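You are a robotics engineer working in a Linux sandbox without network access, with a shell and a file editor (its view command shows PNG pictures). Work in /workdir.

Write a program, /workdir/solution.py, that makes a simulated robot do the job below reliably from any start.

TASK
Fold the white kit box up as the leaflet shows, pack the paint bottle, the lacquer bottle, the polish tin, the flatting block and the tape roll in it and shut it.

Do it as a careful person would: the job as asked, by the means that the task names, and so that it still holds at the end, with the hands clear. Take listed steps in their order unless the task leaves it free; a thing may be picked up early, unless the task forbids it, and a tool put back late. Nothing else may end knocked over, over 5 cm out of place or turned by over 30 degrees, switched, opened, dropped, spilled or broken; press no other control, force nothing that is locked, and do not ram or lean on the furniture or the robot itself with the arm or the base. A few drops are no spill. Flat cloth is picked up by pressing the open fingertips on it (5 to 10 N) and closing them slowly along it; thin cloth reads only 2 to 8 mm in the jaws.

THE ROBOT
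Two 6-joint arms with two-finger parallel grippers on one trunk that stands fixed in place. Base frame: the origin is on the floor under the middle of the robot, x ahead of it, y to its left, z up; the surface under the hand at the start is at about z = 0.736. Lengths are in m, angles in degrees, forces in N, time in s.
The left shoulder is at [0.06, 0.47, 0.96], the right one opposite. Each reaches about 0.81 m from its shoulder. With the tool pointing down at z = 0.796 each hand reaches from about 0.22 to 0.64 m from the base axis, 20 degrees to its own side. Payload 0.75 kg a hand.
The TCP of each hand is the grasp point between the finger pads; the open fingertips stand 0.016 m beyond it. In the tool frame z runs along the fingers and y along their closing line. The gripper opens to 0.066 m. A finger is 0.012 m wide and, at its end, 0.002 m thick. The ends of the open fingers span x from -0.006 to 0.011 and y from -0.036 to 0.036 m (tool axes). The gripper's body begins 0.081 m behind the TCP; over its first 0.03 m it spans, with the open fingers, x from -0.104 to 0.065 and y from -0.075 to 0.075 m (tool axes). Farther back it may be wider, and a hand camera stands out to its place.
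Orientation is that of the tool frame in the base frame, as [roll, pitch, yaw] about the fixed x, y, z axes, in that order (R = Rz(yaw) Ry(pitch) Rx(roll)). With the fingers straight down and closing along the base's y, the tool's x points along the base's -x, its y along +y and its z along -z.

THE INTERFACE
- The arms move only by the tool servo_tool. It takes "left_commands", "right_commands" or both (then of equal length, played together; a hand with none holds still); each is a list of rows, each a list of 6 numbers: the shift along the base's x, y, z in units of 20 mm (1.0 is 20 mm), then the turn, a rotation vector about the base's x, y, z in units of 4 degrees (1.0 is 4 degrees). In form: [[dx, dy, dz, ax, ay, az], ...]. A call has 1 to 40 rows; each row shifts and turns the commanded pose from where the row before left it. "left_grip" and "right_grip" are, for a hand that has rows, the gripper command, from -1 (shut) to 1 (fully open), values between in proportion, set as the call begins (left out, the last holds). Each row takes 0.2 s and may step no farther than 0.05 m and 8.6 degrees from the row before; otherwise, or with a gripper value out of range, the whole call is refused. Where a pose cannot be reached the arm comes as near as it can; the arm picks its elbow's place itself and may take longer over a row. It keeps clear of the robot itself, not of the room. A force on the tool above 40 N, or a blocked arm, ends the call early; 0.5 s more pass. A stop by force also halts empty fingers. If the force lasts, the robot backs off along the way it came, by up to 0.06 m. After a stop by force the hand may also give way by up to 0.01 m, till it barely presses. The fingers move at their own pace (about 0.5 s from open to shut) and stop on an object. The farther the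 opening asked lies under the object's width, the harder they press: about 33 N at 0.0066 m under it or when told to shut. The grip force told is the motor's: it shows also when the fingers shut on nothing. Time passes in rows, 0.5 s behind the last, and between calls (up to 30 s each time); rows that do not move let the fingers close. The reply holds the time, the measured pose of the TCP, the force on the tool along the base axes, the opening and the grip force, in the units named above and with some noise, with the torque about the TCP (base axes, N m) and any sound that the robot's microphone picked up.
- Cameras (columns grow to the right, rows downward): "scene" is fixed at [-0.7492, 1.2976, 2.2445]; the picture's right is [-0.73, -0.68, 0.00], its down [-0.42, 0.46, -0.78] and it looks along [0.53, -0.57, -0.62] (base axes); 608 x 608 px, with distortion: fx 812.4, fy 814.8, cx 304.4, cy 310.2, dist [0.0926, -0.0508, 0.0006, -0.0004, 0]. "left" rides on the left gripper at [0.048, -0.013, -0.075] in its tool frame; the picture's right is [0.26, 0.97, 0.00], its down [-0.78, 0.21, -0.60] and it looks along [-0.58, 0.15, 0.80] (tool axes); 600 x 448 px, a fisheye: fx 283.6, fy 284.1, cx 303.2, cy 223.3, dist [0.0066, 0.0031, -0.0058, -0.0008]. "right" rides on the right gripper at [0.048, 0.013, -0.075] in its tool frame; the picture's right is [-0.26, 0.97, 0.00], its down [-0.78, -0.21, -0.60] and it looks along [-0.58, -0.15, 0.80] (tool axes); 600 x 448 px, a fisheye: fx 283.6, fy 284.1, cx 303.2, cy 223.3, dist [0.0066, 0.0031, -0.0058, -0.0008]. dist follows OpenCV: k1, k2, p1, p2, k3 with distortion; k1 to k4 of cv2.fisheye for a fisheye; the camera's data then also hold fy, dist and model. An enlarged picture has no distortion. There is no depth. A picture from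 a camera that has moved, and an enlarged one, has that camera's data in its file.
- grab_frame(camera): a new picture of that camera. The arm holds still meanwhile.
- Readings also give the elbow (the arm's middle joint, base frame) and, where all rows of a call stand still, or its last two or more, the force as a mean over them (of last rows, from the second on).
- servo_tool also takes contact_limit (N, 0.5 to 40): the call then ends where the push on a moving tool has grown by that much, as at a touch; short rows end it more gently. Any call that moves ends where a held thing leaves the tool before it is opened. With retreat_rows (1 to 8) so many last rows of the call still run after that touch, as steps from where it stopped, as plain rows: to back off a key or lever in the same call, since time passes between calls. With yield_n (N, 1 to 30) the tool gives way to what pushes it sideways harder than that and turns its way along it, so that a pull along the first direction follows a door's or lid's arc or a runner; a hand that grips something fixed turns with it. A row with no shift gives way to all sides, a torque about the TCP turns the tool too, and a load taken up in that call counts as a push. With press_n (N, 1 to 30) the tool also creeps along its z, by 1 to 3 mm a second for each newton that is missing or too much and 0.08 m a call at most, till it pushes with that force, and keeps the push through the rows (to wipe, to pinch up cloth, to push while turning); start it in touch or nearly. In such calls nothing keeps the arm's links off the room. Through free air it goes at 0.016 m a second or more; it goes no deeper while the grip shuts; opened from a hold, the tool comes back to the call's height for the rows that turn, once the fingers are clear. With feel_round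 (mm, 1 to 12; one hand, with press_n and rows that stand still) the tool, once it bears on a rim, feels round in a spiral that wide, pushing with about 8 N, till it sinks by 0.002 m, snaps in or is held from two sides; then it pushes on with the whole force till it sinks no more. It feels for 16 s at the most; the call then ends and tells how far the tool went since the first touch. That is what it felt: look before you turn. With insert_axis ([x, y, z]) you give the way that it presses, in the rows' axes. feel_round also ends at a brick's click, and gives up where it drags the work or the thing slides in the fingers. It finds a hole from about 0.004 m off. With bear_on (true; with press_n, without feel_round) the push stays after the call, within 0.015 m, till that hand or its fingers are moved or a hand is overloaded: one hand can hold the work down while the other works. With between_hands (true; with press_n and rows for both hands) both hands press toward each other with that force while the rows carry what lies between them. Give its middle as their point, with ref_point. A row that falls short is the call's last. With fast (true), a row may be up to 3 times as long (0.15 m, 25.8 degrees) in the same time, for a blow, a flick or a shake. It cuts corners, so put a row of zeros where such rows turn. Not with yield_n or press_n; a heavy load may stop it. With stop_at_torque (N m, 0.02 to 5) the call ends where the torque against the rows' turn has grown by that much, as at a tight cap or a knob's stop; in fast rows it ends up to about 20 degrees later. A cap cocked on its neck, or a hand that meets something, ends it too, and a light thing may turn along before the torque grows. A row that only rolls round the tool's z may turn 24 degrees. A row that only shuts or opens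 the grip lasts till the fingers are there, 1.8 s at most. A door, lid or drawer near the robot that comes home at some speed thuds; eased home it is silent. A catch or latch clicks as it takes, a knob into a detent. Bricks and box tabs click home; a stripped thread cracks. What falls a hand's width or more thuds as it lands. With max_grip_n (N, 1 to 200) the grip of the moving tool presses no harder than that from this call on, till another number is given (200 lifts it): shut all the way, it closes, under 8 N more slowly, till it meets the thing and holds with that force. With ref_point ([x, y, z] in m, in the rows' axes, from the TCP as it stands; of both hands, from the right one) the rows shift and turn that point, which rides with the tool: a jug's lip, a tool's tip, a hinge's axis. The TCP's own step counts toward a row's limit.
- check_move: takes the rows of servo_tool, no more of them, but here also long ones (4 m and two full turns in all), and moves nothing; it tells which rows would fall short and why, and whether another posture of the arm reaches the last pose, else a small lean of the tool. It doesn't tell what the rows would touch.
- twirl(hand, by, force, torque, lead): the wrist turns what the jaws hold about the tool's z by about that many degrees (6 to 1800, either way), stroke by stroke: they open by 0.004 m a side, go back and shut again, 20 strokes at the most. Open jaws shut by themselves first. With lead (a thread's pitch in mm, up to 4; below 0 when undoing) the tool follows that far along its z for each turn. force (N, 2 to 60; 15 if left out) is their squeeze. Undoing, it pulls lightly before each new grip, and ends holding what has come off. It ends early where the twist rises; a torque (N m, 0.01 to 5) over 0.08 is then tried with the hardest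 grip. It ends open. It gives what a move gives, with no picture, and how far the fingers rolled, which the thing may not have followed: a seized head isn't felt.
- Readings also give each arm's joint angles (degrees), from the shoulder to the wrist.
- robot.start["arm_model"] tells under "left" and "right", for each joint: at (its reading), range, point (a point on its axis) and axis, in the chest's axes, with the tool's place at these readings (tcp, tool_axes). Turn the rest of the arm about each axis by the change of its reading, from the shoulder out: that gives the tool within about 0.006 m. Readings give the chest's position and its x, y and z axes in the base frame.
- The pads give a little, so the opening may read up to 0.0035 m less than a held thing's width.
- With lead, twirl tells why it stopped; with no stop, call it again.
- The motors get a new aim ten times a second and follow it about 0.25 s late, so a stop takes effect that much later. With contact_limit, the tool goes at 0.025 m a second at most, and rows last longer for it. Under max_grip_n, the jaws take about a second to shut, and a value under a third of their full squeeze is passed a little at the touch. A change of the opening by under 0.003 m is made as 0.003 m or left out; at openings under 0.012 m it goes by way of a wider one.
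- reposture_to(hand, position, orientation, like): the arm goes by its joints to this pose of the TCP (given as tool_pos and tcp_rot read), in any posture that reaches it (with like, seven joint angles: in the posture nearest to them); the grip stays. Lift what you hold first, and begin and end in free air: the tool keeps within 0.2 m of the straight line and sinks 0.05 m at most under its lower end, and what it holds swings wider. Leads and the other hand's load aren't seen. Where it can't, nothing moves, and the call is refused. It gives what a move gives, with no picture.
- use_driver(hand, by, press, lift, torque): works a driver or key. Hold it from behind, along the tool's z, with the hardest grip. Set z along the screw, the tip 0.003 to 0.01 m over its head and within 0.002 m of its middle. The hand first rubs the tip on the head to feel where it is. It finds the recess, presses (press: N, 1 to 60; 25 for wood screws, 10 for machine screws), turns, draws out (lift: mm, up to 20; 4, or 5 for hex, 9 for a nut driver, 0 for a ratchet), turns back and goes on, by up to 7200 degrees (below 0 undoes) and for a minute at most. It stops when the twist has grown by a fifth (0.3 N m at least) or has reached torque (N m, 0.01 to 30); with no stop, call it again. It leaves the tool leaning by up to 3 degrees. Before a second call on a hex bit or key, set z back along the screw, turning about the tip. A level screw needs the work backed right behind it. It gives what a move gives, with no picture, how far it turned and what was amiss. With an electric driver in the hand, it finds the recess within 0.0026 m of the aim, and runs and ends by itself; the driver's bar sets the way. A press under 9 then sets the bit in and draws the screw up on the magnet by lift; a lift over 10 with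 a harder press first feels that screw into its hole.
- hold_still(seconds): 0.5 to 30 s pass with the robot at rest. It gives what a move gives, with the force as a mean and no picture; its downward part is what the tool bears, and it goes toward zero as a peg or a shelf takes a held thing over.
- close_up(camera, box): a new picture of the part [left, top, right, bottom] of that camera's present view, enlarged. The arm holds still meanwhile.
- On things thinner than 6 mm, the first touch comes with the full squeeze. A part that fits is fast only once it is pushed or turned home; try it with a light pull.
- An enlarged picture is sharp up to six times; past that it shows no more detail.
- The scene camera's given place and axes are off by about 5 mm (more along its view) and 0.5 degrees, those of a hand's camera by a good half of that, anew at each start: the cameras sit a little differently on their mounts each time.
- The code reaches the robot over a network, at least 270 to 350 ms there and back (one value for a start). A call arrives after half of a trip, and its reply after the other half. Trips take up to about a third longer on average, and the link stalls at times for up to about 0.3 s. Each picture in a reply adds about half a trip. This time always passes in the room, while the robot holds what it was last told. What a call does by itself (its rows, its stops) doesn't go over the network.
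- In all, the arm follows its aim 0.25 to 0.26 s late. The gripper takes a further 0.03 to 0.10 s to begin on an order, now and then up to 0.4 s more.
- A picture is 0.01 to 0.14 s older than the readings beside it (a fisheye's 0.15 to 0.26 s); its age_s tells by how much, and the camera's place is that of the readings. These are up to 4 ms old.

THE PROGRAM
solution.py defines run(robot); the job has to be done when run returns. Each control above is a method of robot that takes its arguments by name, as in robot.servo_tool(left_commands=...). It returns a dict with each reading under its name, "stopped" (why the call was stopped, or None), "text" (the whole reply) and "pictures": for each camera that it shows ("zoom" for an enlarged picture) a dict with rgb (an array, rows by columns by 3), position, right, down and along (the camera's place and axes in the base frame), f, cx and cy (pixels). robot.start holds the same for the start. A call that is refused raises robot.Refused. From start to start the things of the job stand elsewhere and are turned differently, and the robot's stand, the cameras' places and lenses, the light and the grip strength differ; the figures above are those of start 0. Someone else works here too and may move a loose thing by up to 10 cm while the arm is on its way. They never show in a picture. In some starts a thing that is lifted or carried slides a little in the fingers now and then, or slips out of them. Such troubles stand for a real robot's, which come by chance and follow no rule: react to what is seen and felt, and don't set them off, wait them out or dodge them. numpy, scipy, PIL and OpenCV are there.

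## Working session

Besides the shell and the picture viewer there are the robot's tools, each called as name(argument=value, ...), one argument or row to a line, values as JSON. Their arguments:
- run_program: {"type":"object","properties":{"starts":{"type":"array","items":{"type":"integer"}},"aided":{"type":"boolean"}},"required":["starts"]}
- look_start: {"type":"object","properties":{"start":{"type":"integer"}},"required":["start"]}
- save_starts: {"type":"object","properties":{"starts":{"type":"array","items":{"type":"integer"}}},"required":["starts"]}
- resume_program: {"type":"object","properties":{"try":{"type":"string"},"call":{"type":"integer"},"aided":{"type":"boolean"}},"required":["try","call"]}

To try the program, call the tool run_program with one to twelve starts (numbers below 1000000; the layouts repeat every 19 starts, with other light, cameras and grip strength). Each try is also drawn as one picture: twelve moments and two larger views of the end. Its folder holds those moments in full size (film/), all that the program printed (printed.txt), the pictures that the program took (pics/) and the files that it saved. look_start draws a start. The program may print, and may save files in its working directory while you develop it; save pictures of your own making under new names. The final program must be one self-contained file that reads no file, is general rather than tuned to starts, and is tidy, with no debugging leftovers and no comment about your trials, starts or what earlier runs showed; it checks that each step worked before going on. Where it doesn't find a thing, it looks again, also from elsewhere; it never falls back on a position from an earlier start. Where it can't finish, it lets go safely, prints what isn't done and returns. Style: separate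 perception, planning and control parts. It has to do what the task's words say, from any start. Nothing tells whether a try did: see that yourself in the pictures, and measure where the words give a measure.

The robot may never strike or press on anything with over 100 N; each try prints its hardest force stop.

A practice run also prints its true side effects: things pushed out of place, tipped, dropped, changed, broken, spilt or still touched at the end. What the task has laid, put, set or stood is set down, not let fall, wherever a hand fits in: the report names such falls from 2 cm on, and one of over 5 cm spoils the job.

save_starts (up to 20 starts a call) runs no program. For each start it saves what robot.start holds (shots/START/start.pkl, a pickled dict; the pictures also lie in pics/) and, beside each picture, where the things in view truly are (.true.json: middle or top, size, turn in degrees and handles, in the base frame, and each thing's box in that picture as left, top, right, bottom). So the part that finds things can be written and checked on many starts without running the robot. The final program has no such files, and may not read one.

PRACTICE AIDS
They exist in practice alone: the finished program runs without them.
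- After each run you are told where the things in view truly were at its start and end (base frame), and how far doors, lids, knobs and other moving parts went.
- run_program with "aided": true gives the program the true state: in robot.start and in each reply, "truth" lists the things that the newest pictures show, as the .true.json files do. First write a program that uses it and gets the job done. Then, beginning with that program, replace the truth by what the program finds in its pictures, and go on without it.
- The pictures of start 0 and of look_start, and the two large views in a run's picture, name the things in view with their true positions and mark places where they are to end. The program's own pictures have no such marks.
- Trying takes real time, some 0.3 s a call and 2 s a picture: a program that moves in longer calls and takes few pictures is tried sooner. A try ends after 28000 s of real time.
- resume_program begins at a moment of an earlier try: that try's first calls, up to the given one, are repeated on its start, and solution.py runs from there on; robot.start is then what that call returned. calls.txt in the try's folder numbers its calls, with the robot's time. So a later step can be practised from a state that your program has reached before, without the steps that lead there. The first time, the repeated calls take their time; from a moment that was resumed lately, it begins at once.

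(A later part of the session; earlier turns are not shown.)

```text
truly, at the start (base frame, m): white kit box middle [0.484, -0.065, 0.744], turned -13.0 degrees; paint bottle middle [0.361, -0.506, 0.754], turned -32.0 degrees; white kit box inside top [0.485, -0.064, 0.746], turned -13.0 degrees; lacquer bottle middle [0.32, -0.287, 0.754], turned 47.0 degrees; polish tin middle [0.479, -0.453, 0.753], turned 72.0 degrees; flatting block middle [0.462, 0.358, 0.753], turned -39.0 degrees; tape roll middle [0.637, 0.331, 0.752], turned -56.0 degrees; white kit box inner wall middle [0.446, -0.231, 0.744], turned to -0.0 degrees (shut 90.0, open 0.0); white kit box wall top middle [0.452, -0.203, 0.744], turned to -0.0 degrees (shut 90.0, open 0.0); white kit box front wall middle [0.459, -0.175, 0.744], turned to -0.0 degrees (shut 90.0, open 0.0); white kit box left back ear middle [0.391, 0.071, 0.744], turned to 0.0 degrees (shut 90.0, open 0.0); white kit box left front ear middle [0.34, -0.147, 0.744], turned to -0.0 degrees (shut 90.0, open 0.0); white kit box right front ear middle [0.578, -0.203, 0.744], turned to -0.0 degrees (shut 90.0, open 0.0); white kit box left side middle [0.365, -0.038, 0.744], turned to 0.0 degrees (shut 90.0, open 0.0); white kit box left lid wing middle [0.426, 0.177, 0.744], turned to 0.0 degrees (shut 90.0, open 0.0); white kit box back wall middle [0.51, 0.044, 0.744], turned to -0.0 degrees (shut 90.0, open 0.0)
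truly, at the end (base frame, m): white kit box middle [0.448, -0.06, 0.744], turned -3.0 degrees; paint bottle middle [0.361, -0.506, 0.754], turned -32.0 degrees; white kit box inside top [0.448, -0.058, 0.746], turned -3.0 degrees; lacquer bottle middle [0.318, -0.325, 0.754], turned 46.0 degrees; polish tin middle [0.479, -0.453, 0.753], turned 72.0 degrees; flatting block middle [0.462, 0.358, 0.753], turned -39.0 degrees; tape roll middle [0.637, 0.331, 0.752], turned -56.0 degrees; white kit box lid flap middle [0.468, 0.261, 0.744], turned to 0.0 degrees (shut 90.0, open 0.0); white kit box inner wall middle [0.438, -0.229, 0.744], turned to -0.0 degrees (shut 90.0, open 0.0); white kit box left lid wing middle [0.35, 0.169, 0.744], turned to 0.0 degrees (shut 90.0, open 0.0); white kit box wall top middle [0.44, -0.201, 0.744], turned to 0.1 degrees (shut 90.0, open 0.0); white kit box left front ear middle [0.37, -0.139, 0.776], turned to 89.0 degrees (shut 90.0, open 0.0); white kit box front wall middle [0.442, -0.172, 0.744], turned to 0.0 degrees (shut 90.0, open 0.0); white kit box lid middle [0.462, 0.159, 0.744], turned to 0.0 degrees (shut 90.0, open 0.0); white kit box right front ear middle [0.514, -0.148, 0.774], turned to 89.7 degrees (shut 90.0, open 0.0); white kit box left back ear middle [0.375, 0.044, 0.774], turned to 55.1 degrees (shut 90.0, open 0.0)
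truly, parts that move: white kit box inner wall turns from 90 (shut) to 0 (open) degrees: -0 at the start, -0 to -0 on the way, -0 at the end; white kit box wall top turns from 90 (shut) to 0 (open) degrees: -0 at the start, -0 to 0.1 on the way, 0.1 at the end; white kit box front wall turns from 90 (shut) to 0 (open) degrees: -0 at the start, -0 to 0.1 on the way, 0 at the end; white kit box left back ear turns from 90 (shut) to 0 (open) degrees: 0 at the start, -8.2 to 73.6 on the way, 55.1 at the end; white kit box left front ear turns from 90 (shut) to 0 (open) degrees: -0 at the start, -20.3 to 149 on the way, 89 at the end; white kit box right front ear turns from 90 (shut) to 0 (open) degrees: -0 at the start, -13.4 to 150.2 on the way, 89.7 at the end; white kit box left side turns from 90 (shut) to 0 (open) degrees: 0 at the start, 0 to 143.4 on the way, 77.2 at the end; white kit box left lid wing turns from 90 (shut) to 0 (open) degrees: 0 at the start, 0 to 0 on the way, 0 at the end
lay the blank out: the blank doesn't slide
fold side-: the finger slips off the edge
fold back ear-: it springs back too far
fold back ear-: it springs back too far
fold back ear-: it springs back too far
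fold back ear-: it springs back too far
FAILED 7 fold back ear-

start 37: the program ran to its end; ended at 746 s after 344 calls; force stops 0; side effects: none; picture: runs/079_start37/film.png
truly, at the start (base frame, m): white kit box middle [0.437, -0.071, 0.74], turned 21.0 degrees; paint bottle middle [0.352, -0.311, 0.749], turned -90.0 degrees; white kit box inside top [0.436, -0.07, 0.741], turned 21.0 degrees; lacquer bottle middle [0.406, -0.423, 0.749], turned -58.0 degrees; polish tin middle [0.583, -0.498, 0.748], turned -75.0 degrees; flatting block middle [0.515, 0.483, 0.748], turned 91.0 degrees; tape roll middle [0.422, 0.408, 0.747], turned -64.0 degrees; white kit box left front ear middle [0.362, -0.22, 0.74], turned to -0.0 degrees (shut 90.0, open 0.0); white kit box left side middle [0.322, -0.115, 0.74], turned to 0.0 degrees (shut 90.0, open 0.0); white kit box wall top middle [0.487, -0.203, 0.74], turned to -0.0 degrees (shut 90.0, open 0.0); white kit box front wall middle [0.476, -0.176, 0.74], turned to -0.0 degrees (shut 90.0, open 0.0); white kit box inner wall middle [0.497, -0.23, 0.74], turned to -0.0 degrees (shut 90.0, open 0.0); white kit box left lid wing middle [0.253, 0.097, 0.74], turned to 0.0 degrees (shut 90.0, open 0.0); white kit box left back ear middle [0.283, -0.01, 0.74], turned to 0.0 degrees (shut 90.0, open 0.0); white kit box lid middle [0.359, 0.134, 0.74], turned to -0.0 degrees (shut 90.0, open 0.0); white kit box back wall middle [0.397, 0.034, 0.74], turned to -0.0 degrees (shut 90.0, open 0.0)
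truly, at the end (base frame, m): white kit box middle [0.414, -0.043, 0.74], turned 2.0 degrees; paint bottle middle [0.487, -0.366, 0.749], turned -91.0 degrees; white kit box inside top [0.414, -0.041, 0.741], turned 2.0 degrees; lacquer bottle middle [0.406, -0.423, 0.749], turned -58.0 degrees; polish tin middle [0.583, -0.498, 0.748], turned -75.0 degrees; flatting block middle [0.515, 0.483, 0.748], turned 91.0 degrees; tape roll middle [0.422, 0.408, 0.747], turned -64.0 degrees; white kit box lid flap middle [0.401, 0.279, 0.74], turned to 0.0 degrees (shut 90.0, open 0.0); white kit box wall top middle [0.419, -0.162, 0.783], turned to 21.4 degrees (shut 90.0, open 0.0); white kit box inner wall middle [0.418, -0.141, 0.799], turned to 76.2 degrees (shut 90.0, open 0.0); white kit box left lid wing middle [0.293, 0.175, 0.74], turned to 0.0 degrees (shut 90.0, open 0.0); white kit box lid middle [0.405, 0.176, 0.74], turned to -0.0 degrees (shut 90.0, open 0.0); white kit box left front ear middle [0.349, -0.13, 0.767], turned to 88.6 degrees (shut 90.0, open 0.0); white kit box front wall middle [0.419, -0.145, 0.76], turned to 52.0 degrees (shut 90.0, open 0.0); white kit box right front ear middle [0.487, -0.124, 0.768], turned to 88.1 degrees (shut 90.0, open 0.0); white kit box right lid wing middle [0.517, 0.184, 0.74], turned to 0.1 degrees (shut 90.0, open 0.0)
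truly, parts that move: white kit box left front ear turns from 90 (shut) to 0 (open) degrees: -0 at the start, -22.7 to 149.5 on the way, 88.6 at the end; white kit box left side turns from 90 (shut) to 0 (open) degrees: 0 at the start, -0.1 to 144.3 on the way, 86.6 at the end; white kit box wall top turns from 90 (shut) to 0 (open) degrees: -0 at the start, -0.4 to 44.2 on the way, 21.4 at the end; white kit box front wall turns from 90 (shut) to 0 (open) degrees: -0 at the start, -0 to 90.6 on the way, 52 at the end; white kit box inner wall turns from 90 (shut) to 0 (open) degrees: -0 at the start, -0 to 131.2 on the way, 76.2 at the end; white kit box left lid wing turns from 90 (shut) to 0 (open) degrees: 0 at the start, 0 to 0.1 on the way, 0 at the end; white kit box left back ear turns from 90 (shut) to 0 (open) degrees: 0 at the start, -9.7 to 147.8 on the way, 88 at the end; white kit box lid turns from 90 (shut) to 0 (open) degrees: -0 at the start, -0 to -0 on the way, -0 at the end
lay the blank out: the blank doesn't slide
lay the blank out: the blank doesn't slide
lock the front wall: stopped in row 2 (right hand): the held thing left the tool; the commanded pose is now the measured one
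lock the front wall: stopped in row 2 (right hand): the held thing left the tool; the commanded pose is now the measured one
lock the front wall: the inner wall isn't in the fingers
lock the front wall: the inner wall isn't in the fingers
FAILED 9 lock the front wall

start 38: the program ran to its end; ended at 1078 s after 455 calls; force stops 0; side effects: none; picture: runs/079_start38/film.png
truly, at the start (base frame, m): white kit box middle [0.404, -0.024, 0.742], turned -7.0 degrees; paint bottle middle [0.253, -0.343, 0.752], turned 104.0 degrees; white kit box inside top [0.404, -0.022, 0.744], turned -7.0 degrees; lacquer bottle middle [0.412, -0.33, 0.752], turned -64.0 degrees; polish tin middle [0.555, -0.292, 0.751], turned 45.0 degrees; flatting block middle [0.302, 0.375, 0.751], turned -122.0 degrees; tape roll middle [0.514, 0.416, 0.75], turned -108.0 degrees; white kit box left back ear middle [0.297, 0.102, 0.742], turned to 0.0 degrees (shut 90.0, open 0.0); white kit box back wall middle [0.418, 0.088, 0.742], turned to -0.0 degrees (shut 90.0, open 0.0); white kit box left side middle [0.283, -0.009, 0.742], turned to 0.0 degrees (shut 90.0, open 0.0); white kit box left lid wing middle [0.321, 0.211, 0.742], turned to 0.0 degrees (shut 90.0, open 0.0); white kit box lid middle [0.431, 0.194, 0.742], turned to 0.0 degrees (shut 90.0, open 0.0); white kit box inner wall middle [0.383, -0.192, 0.742], turned to -0.0 degrees (shut 90.0, open 0.0); white kit box wall top middle [0.387, -0.164, 0.742], turned to -0.0 degrees (shut 90.0, open 0.0); white kit box front wall middle [0.39, -0.135, 0.742], turned to -0.0 degrees (shut 90.0, open 0.0); white kit box left front ear middle [0.269, -0.12, 0.742], turned to -0.0 degrees (shut 90.0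, open 0.0)
truly, at the end (base frame, m): white kit box wall top middle [0.392, -0.132, 0.794], turned to 76.8 degrees (shut 90.0, open 0.0); white kit box front wall middle [0.392, -0.136, 0.768], turned to 89.6 degrees (shut 90.0, open 0.0); white kit box inner wall middle [0.392, -0.128, 0.77], turned to 102.2 degrees (shut 90.0, open 0.0); white kit box lid flap middle [0.392, -0.124, 0.773], turned to 87.5 degrees (shut 90.0, open 0.0); white kit box lid middle [0.395, -0.042, 0.794], turned to 92.1 degrees (shut 90.0, open 0.0); white kit box left side middle [0.298, -0.046, 0.768], turned to 89.2 degrees (shut 90.0, open 0.0); white kit box back wall middle [0.397, 0.039, 0.768], turned to 87.5 degrees (shut 90.0, open 0.0); white kit box right lid wing middle [0.485, -0.048, 0.774], turned to 94.2 degrees (shut 90.0, open 0.0); white kit box right side middle [0.491, -0.052, 0.768], turned to 89.2 degrees (shut 90.0, open 0.0); leaflet middle [0.756, 0.15, 0.873], turned -80.0 degrees
truly, parts that move: white kit box left back ear turns from 90 (shut) to 0 (open) degrees: 0 at the start, -9.2 to 148.8 on the way, 89.6 at the end; white kit box back wall turns from 90 (shut) to 0 (open) degrees: -0 at the start, -0.2 to 90.5 on the way, 87.5 at the end; white kit box left side turns from 90 (shut) to 0 (open) degrees: 0 at the start, 0 to 143.9 on the way, 89.2 at the end; white kit box left lid wing turns from 90 (shut) to 0 (open) degrees: 0 at the start, 0 to 158.7 on the way, 94.1 at the end; white kit box lid turns from 90 (shut) to 0 (open) degrees: 0 at the start, -2.4 to 92.1 on the way, 92.1 at the end; white kit box inner wall turns from 90 (shut) to 0 (open) degrees: -0 at the start, -0 to 124.1 on the way, 102.2 at the end; white kit box wall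 top turns from 90 (shut) to 0 (open) degrees: -0 at the start, -0 to 80.5 on the way, 76.8 at the end; white kit box front wall turns from 90 (shut) to 0 (open) degrees: -0 at the start, -0 to 90.7 on the way, 89.6 at the end

start 39: the program ran to its end; ended at 1350 s after 611 calls; force stops 0; side effects: none; picture: runs/079_start39/film.png
truly, at the start (base frame, m): white kit box middle [0.43, -0.096, 0.738], turned 14.0 degrees; paint bottle middle [0.547, -0.428, 0.748], turned 160.0 degrees; white kit box inside top [0.43, -0.095, 0.74], turned 14.0 degrees; lacquer bottle middle [0.48, -0.359, 0.748], turned 2.0 degrees; polish tin middle [0.674, -0.299, 0.747], turned 50.0 degrees; flatting block middle [0.308, 0.335, 0.747], turned 126.0 degrees; tape roll middle [0.427, 0.452, 0.746], turned 109.0 degrees; white kit box lid middle [0.378, 0.117, 0.738], turned to 0.0 degrees (shut 90.0, open 0.0); white kit box left lid wing middle [0.269, 0.094, 0.738], turned to 0.0 degrees (shut 90.0, open 0.0); white kit box lid flap middle [0.354, 0.216, 0.738], turned to 0.0 degrees (shut 90.0, open 0.0); white kit box left front ear middle [0.338, -0.234, 0.738], turned to -0.0 degrees (shut 90.0, open 0.0); white kit box back wall middle [0.403, 0.013, 0.738], turned to -0.0 degrees (shut 90.0, open 0.0); white kit box front wall middle [0.456, -0.205, 0.738], turned to -0.0 degrees (shut 90.0, open 0.0); white kit box left back ear middle [0.285, -0.016, 0.738], turned to 0.0 degrees (shut 90.0, open 0.0); white kit box left side middle [0.311, -0.125, 0.738], turned to 0.0 degrees (shut 90.0, open 0.0); white kit box wall top middle [0.463, -0.233, 0.738], turned to -0.0 degrees (shut 90.0, open 0.0)
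truly, at the end (base frame, m): white kit box middle [0.379, -0.106, 0.738], turned -7.0 degrees; paint bottle middle [0.319, -0.123, 0.751], turned 84.0 degrees; lacquer bottle middle [0.366, -0.124, 0.751], turned 84.0 degrees; polish tin middle [0.422, -0.137, 0.75], turned -46.0 degrees; flatting block middle [0.677, 0.266, 0.747], turned 42.0 degrees; tape roll middle [0.427, 0.452, 0.746], turned 109.0 degrees; white kit box lid flap middle [0.412, 0.185, 0.833], turned to 53.2 degrees (shut 90.0, open 0.0); white kit box wall top middle [0.369, -0.189, 0.79], turned to 80.8 degrees (shut 90.0, open 0.0); white kit box front wall middle [0.369, -0.192, 0.764], turned to 89.5 degrees (shut 90.0, open 0.0); white kit box left lid wing middle [0.313, 0.11, 0.804], turned to 96.6 degrees (shut 90.0, open 0.0); white kit box lid middle [0.403, 0.103, 0.785], turned to -1.4 degrees (shut 90.0, open 0.0); white kit box left side middle [0.282, -0.095, 0.764], turned to 88.6 degrees (shut 90.0, open 0.0); white kit box right side middle [0.475, -0.117, 0.764], turned to 88.8 degrees (shut 90.0, open 0.0); white kit box right lid wing middle [0.492, 0.09, 0.804], turned to 97.1 degrees (shut 90.0, open 0.0); white kit box right back ear middle [0.457, -0.031, 0.764], turned to 88.7 degrees (shut 90.0, open 0.0); white kit box left back ear middle [0.32, -0.015, 0.764], turned to 87.6 degrees (shut 90.0, open 0.0)
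truly, parts that move: white kit box lid turns from 90 (shut) to 0 (open) degrees: 0 at the start, -1.9 to 0.6 on the way, -1.4 at the end; white kit box left lid wing turns from 90 (shut) to 0 (open) degrees: 0 at the start, 0 to 162.2 on the way, 96.6 at the end; white kit box lid flap turns from 90 (shut) to 0 (open) degrees: 0 at the start, 0 to 92.7 on the way, 53.2 at the end; white kit box left front ear turns from 90 (shut) to 0 (open) degrees: -0 at the start, -14.3 to 149.4 on the way, 89.9 at the end; white kit box back wall turns from 90 (shut) to 0 (open) degrees: -0 at the start, -0.2 to 66.2 on the way, 21.4 at the end; white kit box front wall turns from 90 (shut) to 0 (open) degrees: -0 at the start, -0 to 91.9 on the way, 89.5 at the end; white kit box left back ear turns from 90 (shut) to 0 (open) degrees: 0 at the start, -0.6 to 147.5 on the way, 87.6 at the end; white kit box left side turns from 90 (shut) to 0 (open) degrees: 0 at the start, 0 to 141.5 on the way, 88.6 at the end
fold wing-: the finger slips off the edge
fold wing-: the finger slips off the edge
fold wing-: the finger slips off the edge
pack the flatting block: the flatting block isn't seen where it was set down
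pack the flatting block: the flatting block isn't in the fingers
pack the flatting block: the flatting block isn't in the fingers
pack the flatting block: the flatting block isn't in the fingers
FAILED 18 pack the flatting block

start 42: the program ran to its end; ended at 855 s after 352 calls; force stops 0; side effects: none; picture: runs/079_start42/film.png
truly, at the start (base frame, m): white kit box middle [0.369, -0.116, 0.733], turned 11.0 degrees; paint bottle middle [0.317, -0.388, 0.742], turned -111.0 degrees; white kit box inside top [0.368, -0.114, 0.734], turned 11.0 degrees; lacquer bottle middle [0.304, -0.492, 0.742], turned 40.0 degrees; polish tin middle [0.509, -0.397, 0.741], turned -84.0 degrees; flatting block middle [0.405, 0.342, 0.741], turned -79.0 degrees; tape roll middle [0.384, 0.449, 0.74], turned -152.0 degrees; white kit box lid middle [0.328, 0.1, 0.733], turned to 0.0 degrees (shut 90.0, open 0.0); white kit box back wall middle [0.348, -0.005, 0.733], turned to -0.0 degrees (shut 90.0, open 0.0); white kit box right lid wing middle [0.437, 0.124, 0.733], turned to 0.0 degrees (shut 90.0, open 0.0); white kit box right back ear middle [0.468, 0.017, 0.733], turned to 0.0 degrees (shut 90.0, open 0.0); white kit box left lid wing middle [0.217, 0.082, 0.733], turned to 0.0 degrees (shut 90.0, open 0.0); white kit box left back ear middle [0.228, -0.029, 0.733], turned to 0.0 degrees (shut 90.0, open 0.0); white kit box lid flap middle [0.309, 0.201, 0.733], turned to 0.0 degrees (shut 90.0, open 0.0); white kit box inner wall middle [0.401, -0.282, 0.733], turned to -0.0 degrees (shut 90.0, open 0.0); white kit box wall top middle [0.395, -0.254, 0.733], turned to -0.0 degrees (shut 90.0, open 0.0)
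truly, at the end (base frame, m): white kit box middle [0.463, -0.048, 0.733], turned 5.0 degrees; paint bottle middle [0.317, -0.388, 0.742], turned -111.0 degrees; white kit box inside top [0.463, -0.047, 0.735], turned 5.0 degrees; lacquer bottle middle [0.304, -0.492, 0.742], turned 40.0 degrees; polish tin middle [0.509, -0.397, 0.741], turned -84.0 degrees; flatting block middle [0.459, 0.383, 0.741], turned -79.0 degrees; tape roll middle [0.384, 0.449, 0.74], turned -152.0 degrees; white kit box lid flap middle [0.436, 0.272, 0.733], turned to 0.0 degrees (shut 90.0, open 0.0); white kit box left front ear middle [0.396, -0.137, 0.765], turned to 90.4 degrees (shut 90.0, open 0.0); white kit box inner wall middle [0.477, -0.217, 0.733], turned to -0.0 degrees (shut 90.0, open 0.0); white kit box left lid wing middle [0.333, 0.164, 0.733], turned to 0.0 degrees (shut 90.0, open 0.0); white kit box wall top middle [0.475, -0.189, 0.733], turned to 0.0 degrees (shut 90.0, open 0.0); white kit box lid middle [0.445, 0.17, 0.733], turned to 0.0 degrees (shut 90.0, open 0.0); white kit box front wall middle [0.472, -0.16, 0.733], turned to 0.0 degrees (shut 90.0, open 0.0); white kit box right lid wing middle [0.556, 0.183, 0.733], turned to 0.0 degrees (shut 90.0, open 0.0); white kit box left side middle [0.361, -0.057, 0.758], turned to 76.6 degrees (shut 90.0, open 0.0)
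truly, parts that move: white kit box lid turns from 90 (shut) to 0 (open) degrees: 0 at the start, 0 to 0 on the way, 0 at the end; white kit box back wall turns from 90 (shut) to 0 (open) degrees: -0 at the start, -0 to -0 on the way, -0 at the end; white kit box right lid wing turns from 90 (shut) to 0 (open) degrees: 0 at the start, 0 to 0.1 on the way, 0 at the end; white kit box right back ear turns from 90 (shut) to 0 (open) degrees: 0 at the start, -0.8 to 0 on the way, -0.7 at the end; white kit box left lid wing turns from 90 (shut) to 0 (open) degrees: 0 at the start, 0 to 0 on the way, 0 at the end; white kit box left back ear turns from 90 (shut) to 0 (open) degrees: 0 at the start, -7.6 to 74.1 on the way, 54.4 at the end; white kit box lid flap turns from 90 (shut) to 0 (open) degrees: 0 at the start, 0 to 0 on the way, 0 at the end; white kit box inner wall turns from 90 (shut) to 0 (open) degrees: -0 at the start, -0 to -0 on the way, -0 at the end
fold side-: the finger slips off the edge
fold side-: the finger slips off the edge
fold back ear-: it springs back too far
fold back ear-: it springs back too far
fold back ear-: it springs back too far
fold back ear-: it springs back too far
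FAILED 7 fold back ear-

start 45: the program ran to its end; ended at 1179 s after 504 calls; force stops 1, the hardest at 40 N; side effects: none; picture: runs/079_start45/film.png
truly, at the start (base frame, m): white kit box middle [0.4, 0.053, 0.741], turned -173.0 degrees; paint bottle middle [0.38, -0.348, 0.75], turned 126.0 degrees; white kit box inside top [0.401, 0.052, 0.742], turned -173.0 degrees; lacquer bottle middle [0.334, -0.531, 0.75], turned -17.0 degrees; polish tin middle [0.258, -0.351, 0.749], turned -64.0 degrees; flatting block middle [0.512, 0.312, 0.749], turned 119.0 degrees; tape roll middle [0.389, 0.318, 0.748], turned 57.0 degrees; white kit box lid flap middle [0.439, -0.266, 0.741], turned to 0.0 degrees (shut 90.0, open 0.0); white kit box lid middle [0.427, -0.164, 0.741], turned to 0.0 degrees (shut 90.0, open 0.0); white kit box right lid wing middle [0.316, -0.181, 0.741], turned to 0.0 degrees (shut 90.0, open 0.0); white kit box left lid wing middle [0.538, -0.154, 0.741], turned to 0.0 degrees (shut 90.0, open 0.0); white kit box back wall middle [0.414, -0.058, 0.741], turned to -0.0 degrees (shut 90.0, open 0.0); white kit box right side middle [0.279, 0.038, 0.741], turned to 0.0 degrees (shut 90.0, open 0.0); white kit box right back ear middle [0.293, -0.072, 0.741], turned to 0.0 degrees (shut 90.0, open 0.0); white kit box right front ear middle [0.266, 0.15, 0.741], turned to -0.0 degrees (shut 90.0, open 0.0); white kit box left back ear middle [0.535, -0.043, 0.741], turned to 0.0 degrees (shut 90.0, open 0.0)
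truly, at the end (base frame, m): white kit box wall top middle [0.42, 0.136, 0.793], turned to 77.1 degrees (shut 90.0, open 0.0); white kit box front wall middle [0.42, 0.139, 0.766], turned to 89.6 degrees (shut 90.0, open 0.0); white kit box inner wall middle [0.42, 0.132, 0.768], turned to 101.9 degrees (shut 90.0, open 0.0); white kit box lid flap middle [0.42, 0.128, 0.769], turned to 86.8 degrees (shut 90.0, open 0.0); white kit box right side middle [0.32, 0.056, 0.766], turned to 89.3 degrees (shut 90.0, open 0.0); white kit box right lid wing middle [0.325, 0.052, 0.771], turned to 92.3 degrees (shut 90.0, open 0.0); white kit box lid middle [0.416, 0.045, 0.791], turned to 93.0 degrees (shut 90.0, open 0.0); white kit box back wall middle [0.413, -0.035, 0.766], turned to 87.6 degrees (shut 90.0, open 0.0); white kit box right back ear middle [0.345, -0.028, 0.767], turned to 89.9 degrees (shut 90.0, open 0.0); white kit box left side middle [0.513, 0.048, 0.766], turned to 89.3 degrees (shut 90.0, open 0.0)
truly, parts that move: white kit box lid flap turns from 90 (shut) to 0 (open) degrees: 0 at the start, 0 to 106.3 on the way, 86.8 at the end; white kit box lid turns from 90 (shut) to 0 (open) degrees: 0 at the start, 0 to 93 on the way, 93 at the end; white kit box right lid wing turns from 90 (shut) to 0 (open) degrees: 0 at the start, 0 to 157.5 on the way, 92.3 at the end; white kit box left lid wing turns from 90 (shut) to 0 (open) degrees: 0 at the start, 0 to 162 on the way, 95.3 at the end; white kit box back wall turns from 90 (shut) to 0 (open) degrees: -0 at the start, -0.1 to 90.7 on the way, 87.6 at the end; white kit box right side turns from 90 (shut) to 0 (open) degrees: 0 at the start, 0 to 139.3 on the way, 89.3 at the end; white kit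 box right back ear turns from 90 (shut) to 0 (open) degrees: 0 at the start, -0.5 to 147.1 on the way, 89.9 at the end; white kit box right front ear turns from 90 (shut) to 0 (open) degrees: -0 at the start, -9.9 to 149.8 on the way, 89.6 at the end
pack the paint bottle: the paint bottle isn't seen where it was set down
shut the lid: stopped in row 12 (left hand): the force on the tool passed its limit at 40 N (the readings are from after the stop); the commanded pose is now the measured one

start 46: the program ran to its end; ended at 1228 s after 631 calls; force stops 0; side effects: none; picture: runs/079_start46/film.png
truly, at the start (base frame, m): white kit box middle [0.443, 0.04, 0.745], turned 179.0 degrees; paint bottle middle [0.252, -0.272, 0.755], turned 13.0 degrees; white kit box inside top [0.443, 0.039, 0.747], turned 179.0 degrees; lacquer bottle middle [0.508, -0.37, 0.755], turned 93.0 degrees; polish tin middle [0.321, -0.366, 0.754], turned 127.0 degrees; flatting block middle [0.358, 0.351, 0.754], turned -30.0 degrees; tape roll middle [0.528, 0.355, 0.753], turned -81.0 degrees; white kit box right lid wing middle [0.327, -0.18, 0.745], turned to 0.0 degrees (shut 90.0, open 0.0); white kit box lid middle [0.438, -0.179, 0.745], turned to 0.0 degrees (shut 90.0, open 0.0); white kit box lid flap middle [0.436, -0.281, 0.745], turned to 0.0 degrees (shut 90.0, open 0.0); white kit box right back ear middle [0.319, -0.069, 0.745], turned to 0.0 degrees (shut 90.0, open 0.0); white kit box back wall middle [0.441, -0.072, 0.745], turned to -0.0 degrees (shut 90.0, open 0.0); white kit box left lid wing middle [0.55, -0.184, 0.745], turned to 0.0 degrees (shut 90.0, open 0.0); white kit box left back ear middle [0.563, -0.074, 0.745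], turned to 0.0 degrees (shut 90.0, open 0.0); white kit box right front ear middle [0.323, 0.155, 0.745], turned to -0.0 degrees (shut 90.0, open 0.0); white kit box right side middle [0.321, 0.043, 0.745], turned to 0.0 degrees (shut 90.0, open 0.0)
truly, at the end (base frame, m): white kit box middle [0.396, 0.113, 0.745], turned 172.0 degrees; paint bottle middle [0.252, -0.272, 0.755], turned 13.0 degrees; white kit box inside top [0.395, 0.111, 0.747], turned 172.0 degrees; lacquer bottle middle [0.508, -0.37, 0.755], turned 93.0 degrees; polish tin middle [0.321, -0.366, 0.754], turned 127.0 degrees; flatting block middle [0.358, 0.351, 0.754], turned -30.0 degrees; tape roll middle [0.528, 0.355, 0.753], turned -81.0 degrees; white kit box wall top middle [0.408, 0.195, 0.797], turned to 76.8 degrees (shut 90.0, open 0.0); white kit box right front ear middle [0.341, 0.205, 0.771], turned to 89.6 degrees (shut 90.0, open 0.0); white kit box front wall middle [0.409, 0.198, 0.771], turned to 89.6 degrees (shut 90.0, open 0.0); white kit box inner wall middle [0.407, 0.191, 0.773], turned to 102.2 degrees (shut 90.0, open 0.0); white kit box lid flap middle [0.348, -0.206, 0.745], turned to 0.1 degrees (shut 90.0, open 0.0); white kit box left front ear middle [0.475, 0.185, 0.771], turned to 89.6 degrees (shut 90.0, open 0.0); white kit box right side middle [0.3, 0.127, 0.771], turned to 88.8 degrees (shut 90.0, open 0.0); white kit box left lid wing middle [0.452, -0.121, 0.765], turned to 95.8 degrees (shut 90.0, open 0.0); white kit box lid middle [0.363, -0.104, 0.745], turned to 0.0 degrees (shut 90.0, open 0.0)
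truly, parts that move: white kit box right lid wing turns from 90 (shut) to 0 (open) degrees: 0 at the start, 0 to 0.1 on the way, 0.1 at the end; white kit box lid turns from 90 (shut) to 0 (open) degrees: 0 at the start, 0 to 0.1 on the way, 0 at the end; white kit box lid flap turns from 90 (shut) to 0 (open) degrees: 0 at the start, 0 to 0.1 on the way, 0.1 at the end; white kit box right back ear turns from 90 (shut) to 0 (open) degrees: 0 at the start, -8.6 to 145.6 on the way, 86.6 at the end; white kit box back wall turns from 90 (shut) to 0 (open) degrees: -0 at the start, -0.1 to -0 on the way, -0 at the end; white kit box left lid wing turns from 90 (shut) to 0 (open) degrees: 0 at the start, 0 to 161.1 on the way, 95.8 at the end; white kit box left back ear turns from 90 (shut) to 0 (open) degrees: 0 at the start, -0.9 to 148.3 on the way, 88 at the end; white kit box right front ear turns from 90 (shut) to 0 (open) degrees: -0 at the start, -21 to 150.9 on the way, 89.6 at the end
fold side+: the finger slips off the edge
fold wing+: the finger slips off the edge
fold wing+: the finger slips off the edge
fold wing+: the finger slips off the edge
fold wing-: the finger slips off the edge
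fold wing-: the finger slips off the edge
fold wing-: the finger slips off the edge
fold wing-: the finger slips off the edge
FAILED 12 fold wing-

start 47: the program ran to its end; ended at 1095 s after 480 calls; force stops 0; side effects: none; picture: runs/079_start47/film.png
truly, at the start (base frame, m): white kit box middle [0.471, -0.101, 0.738], turned -6.0 degrees; paint bottle middle [0.33, -0.361, 0.747], turned 138.0 degrees; white kit box inside top [0.471, -0.099, 0.739], turned -6.0 degrees; lacquer bottle middle [0.589, -0.413, 0.747], turned 154.0 degrees; polish tin middle [0.418, -0.401, 0.746], turned -78.0 degrees; flatting block middle [0.59, 0.388, 0.746], turned 178.0 degrees; tape roll middle [0.466, 0.332, 0.745], turned 148.0 degrees; white kit box left back ear middle [0.361, 0.023, 0.738], turned to 0.0 degrees (shut 90.0, open 0.0); white kit box left lid wing middle [0.383, 0.132, 0.738], turned to 0.0 degrees (shut 90.0, open 0.0); white kit box inner wall middle [0.454, -0.27, 0.738], turned to -0.0 degrees (shut 90.0, open 0.0); white kit box back wall middle [0.483, 0.011, 0.738], turned to -0.0 degrees (shut 90.0, open 0.0); white kit box left side middle [0.35, -0.089, 0.738], turned to 0.0 degrees (shut 90.0, open 0.0); white kit box wall top middle [0.457, -0.241, 0.738], turned to -0.0 degrees (shut 90.0, open 0.0); white kit box lid middle [0.494, 0.117, 0.738], turned to 0.0 degrees (shut 90.0, open 0.0); white kit box front wall middle [0.46, -0.213, 0.738], turned to -0.0 degrees (shut 90.0, open 0.0); white kit box left front ear middle [0.338, -0.2, 0.738], turned to -0.0 degrees (shut 90.0, open 0.0)
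truly, at the end (base frame, m): white kit box wall top middle [0.401, -0.131, 0.79], turned to 77.2 degrees (shut 90.0, open 0.0); white kit box front wall middle [0.402, -0.135, 0.764], turned to 89.6 degrees (shut 90.0, open 0.0); white kit box inner wall middle [0.401, -0.127, 0.765], turned to 101.8 degrees (shut 90.0, open 0.0); white kit box lid flap middle [0.401, -0.123, 0.767], turned to 87.0 degrees (shut 90.0, open 0.0); white kit box lid middle [0.399, -0.041, 0.788], turned to 92.8 degrees (shut 90.0, open 0.0); white kit box left side middle [0.302, -0.051, 0.764], turned to 89.3 degrees (shut 90.0, open 0.0); white kit box left lid wing middle [0.308, -0.046, 0.769], turned to 93.6 degrees (shut 90.0, open 0.0); white kit box back wall middle [0.397, 0.04, 0.764], turned to 87.6 degrees (shut 90.0, open 0.0); white kit box right side middle [0.496, -0.045, 0.764], turned to 89.3 degrees (shut 90.0, open 0.0)
truly, parts that move: white kit box left back ear turns from 90 (shut) to 0 (open) degrees: 0 at the start, -21.4 to 146.5 on the way, 89.6 at the end; white kit box left lid wing turns from 90 (shut) to 0 (open) degrees: 0 at the start, -0.4 to 157.9 on the way, 93.6 at the end; white kit box inner wall turns from 90 (shut) to 0 (open) degrees: -0 at the start, -0 to 122.6 on the way, 101.8 at the end; white kit box back wall turns from 90 (shut) to 0 (open) degrees: -0 at the start, -0.2 to 90.5 on the way, 87.6 at the end; white kit box left side turns from 90 (shut) to 0 (open) degrees: 0 at the start, 0 to 143.8 on the way, 89.3 at the end; white kit box wall top turns from 90 (shut) to 0 (open) degrees: -0 at the start, -0 to 81 on the way, 77.2 at the end; white kit box lid turns from 90 (shut) to 0 (open) degrees: 0 at the start, -0.2 to 92.8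 on the way, 92.8 at the end; white kit box front wall turns from 90 (shut) to 0 (open) degrees: -0 at the start, -0 to 90.8 on the way, 89.6 at the end

start 48: the program ran to its end; ended at 1152 s after 496 calls; force stops 0; side effects: none; picture: runs/079_start48/film.png
truly, at the start (base frame, m): white kit box middle [0.356, -0.071, 0.733], turned -3.0 degrees; paint bottle middle [0.385, -0.389, 0.743], turned -23.0 degrees; white kit box inside top [0.356, -0.069, 0.735], turned -3.0 degrees; lacquer bottle middle [0.548, -0.428, 0.743], turned 76.0 degrees; polish tin middle [0.374, -0.474, 0.742], turned -59.0 degrees; flatting block middle [0.376, 0.354, 0.742], turned -115.0 degrees; tape roll middle [0.537, 0.278, 0.741], turned -12.0 degrees; white kit box inner wall middle [0.347, -0.24, 0.733], turned to -0.0 degrees (shut 90.0, open 0.0); white kit box wall top middle [0.348, -0.212, 0.733], turned to -0.0 degrees (shut 90.0, open 0.0); white kit box front wall middle [0.35, -0.183, 0.733], turned to -0.0 degrees (shut 90.0, open 0.0); white kit box left front ear middle [0.228, -0.177, 0.733], turned to -0.0 degrees (shut 90.0, open 0.0); white kit box back wall middle [0.361, 0.042, 0.733], turned to -0.0 degrees (shut 90.0, open 0.0); white kit box right front ear middle [0.472, -0.189, 0.733], turned to -0.0 degrees (shut 90.0, open 0.0); white kit box left back ear middle [0.24, 0.047, 0.733], turned to 0.0 degrees (shut 90.0, open 0.0); white kit box lid middle [0.367, 0.148, 0.733], turned to 0.0 degrees (shut 90.0, open 0.0); white kit box right back ear middle [0.483, 0.035, 0.733], turned to 0.0 degrees (shut 90.0, open 0.0)
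truly, at the end (base frame, m): white kit box middle [0.39, -0.049, 0.733], turned 0.0 degrees; white kit box wall top middle [0.39, -0.132, 0.785], turned to 78.1 degrees (shut 90.0, open 0.0); white kit box front wall middle [0.39, -0.135, 0.759], turned to 89.6 degrees (shut 90.0, open 0.0); white kit box inner wall middle [0.39, -0.128, 0.761], turned to 100.9 degrees (shut 90.0, open 0.0); white kit box lid middle [0.39, -0.042, 0.784], turned to 92.7 degrees (shut 90.0, open 0.0); white kit box left side middle [0.293, -0.048, 0.759], turned to 89.3 degrees (shut 90.0, open 0.0); white kit box back wall middle [0.39, 0.039, 0.759], turned to 87.6 degrees (shut 90.0, open 0.0); white kit box right lid wing middle [0.481, -0.045, 0.764], turned to 92.8 degrees (shut 90.0, open 0.0); white kit box right side middle [0.487, -0.049, 0.759], turned to 89.3 degrees (shut 90.0, open 0.0)
truly, parts that move: white kit box inner wall turns from 90 (shut) to 0 (open) degrees: -0 at the start, -0 to 120.6 on the way, 100.9 at the end; white kit box wall top turns from 90 (shut) to 0 (open) degrees: -0 at the start, -0 to 81.5 on the way, 78.1 at the end; white kit box front wall turns from 90 (shut) to 0 (open) degrees: -0 at the start, -0 to 91.7 on the way, 89.6 at the end; white kit box left front ear turns from 90 (shut) to 0 (open) degrees: -0 at the start, -14.1 to 152.2 on the way, 89.6 at the end; white kit box back wall turns from 90 (shut) to 0 (open) degrees: -0 at the start, -0.1 to 90.6 on the way, 87.6 at the end; white kit box right front ear turns from 90 (shut) to 0 (open) degrees: -0 at the start, -13.6 to 150.4 on the way, 89.6 at the end; white kit box left back ear turns from 90 (shut) to 0 (open) degrees: 0 at the start, -0.7 to 147.6 on the way, 89.6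 at the end; white kit box lid turns from 90 (shut) to 0 (open) degrees: 0 at the start, -2.5 to 92.7 on the way, 92.7 at the end
```

```bash
cd /workdir; python3 dev/sum.py 079
```

```text
079_start32 t= 1133 pries {} | s+=80 s-=83 fe+=90 fe-=89 be+=90 be-=88 | w+=98 w-=96 flap=51 back=20 | back=87 lid=92 flap=88 | pinch 1 press 4
  [17] ITEM paint bottle 365 BAD
  [17] ITEM paint bottle 368 BAD
079_start33 t= 1492 pries {'11': 11, '12': 12, '3': 6, '4': 5} | s+=84 s-=83 fe+=90 fe-=90 be+=90 be-=89 | w+=? w-=? flap=? back=? | back=? lid=? flap=? | pinch 1 press 4
  [3] fold side+: the finger slips off the edge
  [4] # 220 ["right hand out of reach, approached as far as the arm can: row 8 (row 8: the arm would meet the robot'
  [4] # 221 ["right hand out of reach, approached as far as the arm can: row 3 (row 3: the arm would meet the robot'
  [4] # 229 ["right hand out of reach, approached as far as the arm can: row 1 (row 1: the arm would meet the robot'
  [4] # 232 ["right hand out of reach, approached as far as the arm can: row 7 (row 7: the arm would meet the robot'
  [4] fold side-: the finger slips off the edge
  [9] lock the front wall: stopped in row 2 (right hand): the held thing left the tool; the commanded pose is now the measured one
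  [11] fold wing+: the finger slips off the edge
  [11] fold wing+: the finger slips off the edge
  [11] fold wing+: the finger slips off the edge
  [12] # 585 ["left hand out of reach, approached as far as the arm can: row 7 (row 7: the arm would meet the robot's
  [12] # 597 ["left hand out of reach, approached as far as the arm can: row 8 (row 8: the arm would meet the robot's
  [12] # 598 ["left hand out of reach, approached as far as the arm can: row 3 (row 3: the arm would meet the robot's
  [12] # 605 ["left hand out of reach, approached as far as the arm can: row 2 (row 2: the arm would meet the robot's
079_start35 t= 1057 pries {'11': 2, '3': 2, '4': 2} | s+=82 s-=82 fe+=90 fe-=90 be+=88 be-=89 | w+=94 w-=96 flap=52 back=21 | back=87 lid=92 flap=87 | pinch 3 press 4
  [4] # 103 ["right hand out of reach, approached as far as the arm can: row 8 (row 8: the arm would meet the robot'
079_start36 t= 817 pries {'3': 3, '4': 4} | s+=? s-=? fe+=? fe-=? be+=? be-=? | w+=? w-=? flap=? back=? | back=? lid=? flap=? | pinch 0 press 0
  [2] lay the blank out: the blank doesn't slide
  [4] fold side-: the finger slips off the edge
  [7] fold back ear-: it springs back too far
  [7] fold back ear-: it springs back too far
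  [7] fold back ear-: it springs back too far
  [7] fold back ear-: it springs back too far
  [7] FAILED 7 fold back ear-
079_start37 t= 746 pries {} | s+=82 s-=83 fe+=90 fe-=90 be+=89 be-=88 | w+=? w-=? flap=? back=? | back=? lid=? flap=? | pinch 2 press 0
  [2] lay the blank out: the blank doesn't slide
  [2] lay the blank out: the blank doesn't slide
  [9] lock the front wall: stopped in row 2 (right hand): the held thing left the tool; the commanded pose is now the measured one
  [9] lock the front wall: stopped in row 2 (right hand): the held thing left the tool; the commanded pose is now the measured one
  [9] lock the front wall: the inner wall isn't in the fingers
  [9] lock the front wall: the inner wall isn't in the fingers
  [9] FAILED 9 lock the front wall
079_start38 t= 1078 pries {'12': 2, '4': 2} | s+=82 s-=82 fe+=90 fe-=90 be+=88 be-=89 | w+=95 w-=94 flap=53 back=20 | back=87 lid=92 flap=88 | pinch 7 press 4
  [12] # 263 ["left hand out of reach, approached as far as the arm can: row 9 (row 9: the arm would meet the robot's
079_start39 t= 1350 pries {'11': 2, '12': 10, '13': 2, '3': 2} | s+=80 s-=81 fe+=89 fe-=89 be+=89 be-=88 | w+=97 w-=97 flap=53 back=18 | back=22 lid=-2 flap=53 | pinch 3 press 10
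  [12] fold wing-: the finger slips off the edge
  [12] fold wing-: the finger slips off the edge
  [12] fold wing-: the finger slips off the edge
  [18] # 550 ['left hand out of reach, approached as far as the arm can: row 3 (row 3: joint 2 at its end (1 is at th
  [18] # 553 ['left hand out of reach, approached as far as the arm can: row 6 (row 6: joint 2 at its end (1 is at th
  [18] ITEM flatting block 555 BAD
  [18] pack the flatting block: the flatting block isn't seen where it was set down
  [18] ITEM flatting block 562 BAD
  [18] pack the flatting block: the flatting block isn't in the fingers
  [18] pack the flatting block: the flatting block isn't in the fingers
  [18] pack the flatting block: the flatting block isn't in the fingers
  [18] FAILED 18 pack the flatting block
079_start42 t= 855 pries {'3': 2, '4': 8} | s+=? s-=? fe+=? fe-=? be+=? be-=? | w+=? w-=? flap=? back=? | back=? lid=? flap=? | pinch 0 press 0
  [4] fold side-: the finger slips off the edge
  [4] fold side-: the finger slips off the edge
  [7] fold back ear-: it springs back too far
  [7] fold back ear-: it springs back too far
  [7] fold back ear-: it springs back too far
  [7] fold back ear-: it springs back too far
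  [7] FAILED 7 fold back ear-
079_start45 t= 1179 pries {'12': 2} | s+=82 s-=80 fe+=91 fe-=89 be+=89 be-=88 | w+=96 w-=94 flap=44 back=17 | back=88 lid=93 flap=87 | pinch 5 press 4
  [12] # 245 ["right hand out of reach, approached as far as the arm can: row 9 (row 9: the arm would meet the robot'
  [17] ITEM paint bottle 377 BAD
  [17] pack the paint bottle: the paint bottle isn't seen where it was set down
  [20] ITEM paint bottle 432 BAD
  [21] shut the lid: stopped in row 12 (left hand): the force on the tool passed its limit at 40 N (the readings are from after the
079_start46 t= 1228 pries {'11': 11, '12': 12, '3': 4, '4': 3} | s+=82 s-=82 fe+=90 fe-=90 be+=88 be-=87 | w+=? w-=? flap=? back=? | back=? lid=? flap=? | pinch 3 press 2
  [3] fold side+: the finger slips off the edge
  [11] fold wing+: the finger slips off the edge
  [11] fold wing+: the finger slips off the edge
  [11] fold wing+: the finger slips off the edge
  [12] # 457 ["right hand out of reach, approached as far as the arm can: row 8 (row 8: the arm would meet the robot'
  [12] # 469 ["right hand out of reach, approached as far as the arm can: row 8 (row 8: the arm would meet the robot'
  [12] # 481 ["right hand out of reach, approached as far as the arm can: row 8 (row 8: the arm would meet the robot'
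  [12] fold wing-: the finger slips off the edge
  [12] # 502 ["right hand out of reach, approached as far as the arm can: row 8 (row 8: the arm would meet the robot'
  [12] # 514 ["right hand out of reach, approached as far as the arm can: row 8 (row 8: the arm would meet the robot'
  [12] # 526 ["right hand out of reach, approached as far as the arm can: row 8 (row 8: the arm would meet the robot'
  [12] fold wing-: the finger slips off the edge
  [12] # 547 ["right hand out of reach, approached as far as the arm can: row 8 (row 8: the arm would meet the robot'
  [12] # 559 ["right hand out of reach, approached as far as the arm can: row 8 (row 8: the arm would meet the robot'
079_start47 t= 1095 pries {'11': 2} | s+=82 s-=83 fe+=89 fe-=89 be+=89 be-=88 | w+=96 w-=94 flap=52 back=19 | back=87 lid=92 flap=87 | pinch 1 press 4
  [15] ITEM polish tin 335 BAD
  [15] ITEM polish tin 338 BAD
  [20] ITEM lacquer bottle 435 BAD
079_start48 t= 1152 pries {'11': 3, '3': 3, '4': 2} | s+=81 s-=81 fe+=90 fe-=91 be+=90 be-=88 | w+=93 w-=97 flap=53 back=20 | back=87 lid=93 flap=87 | pinch 1 press 4
  [4] # 115 ["right hand out of reach, approached as far as the arm can: row 8 (row 8: the arm would meet the robot'
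  [4] # 127 ["right hand out of reach, approached as far as the arm can: row 8 (row 8: the arm would meet the robot'
  [16] ITEM lacquer bottle 378 BAD
  [16] ITEM lacquer bottle 381 BAD
```

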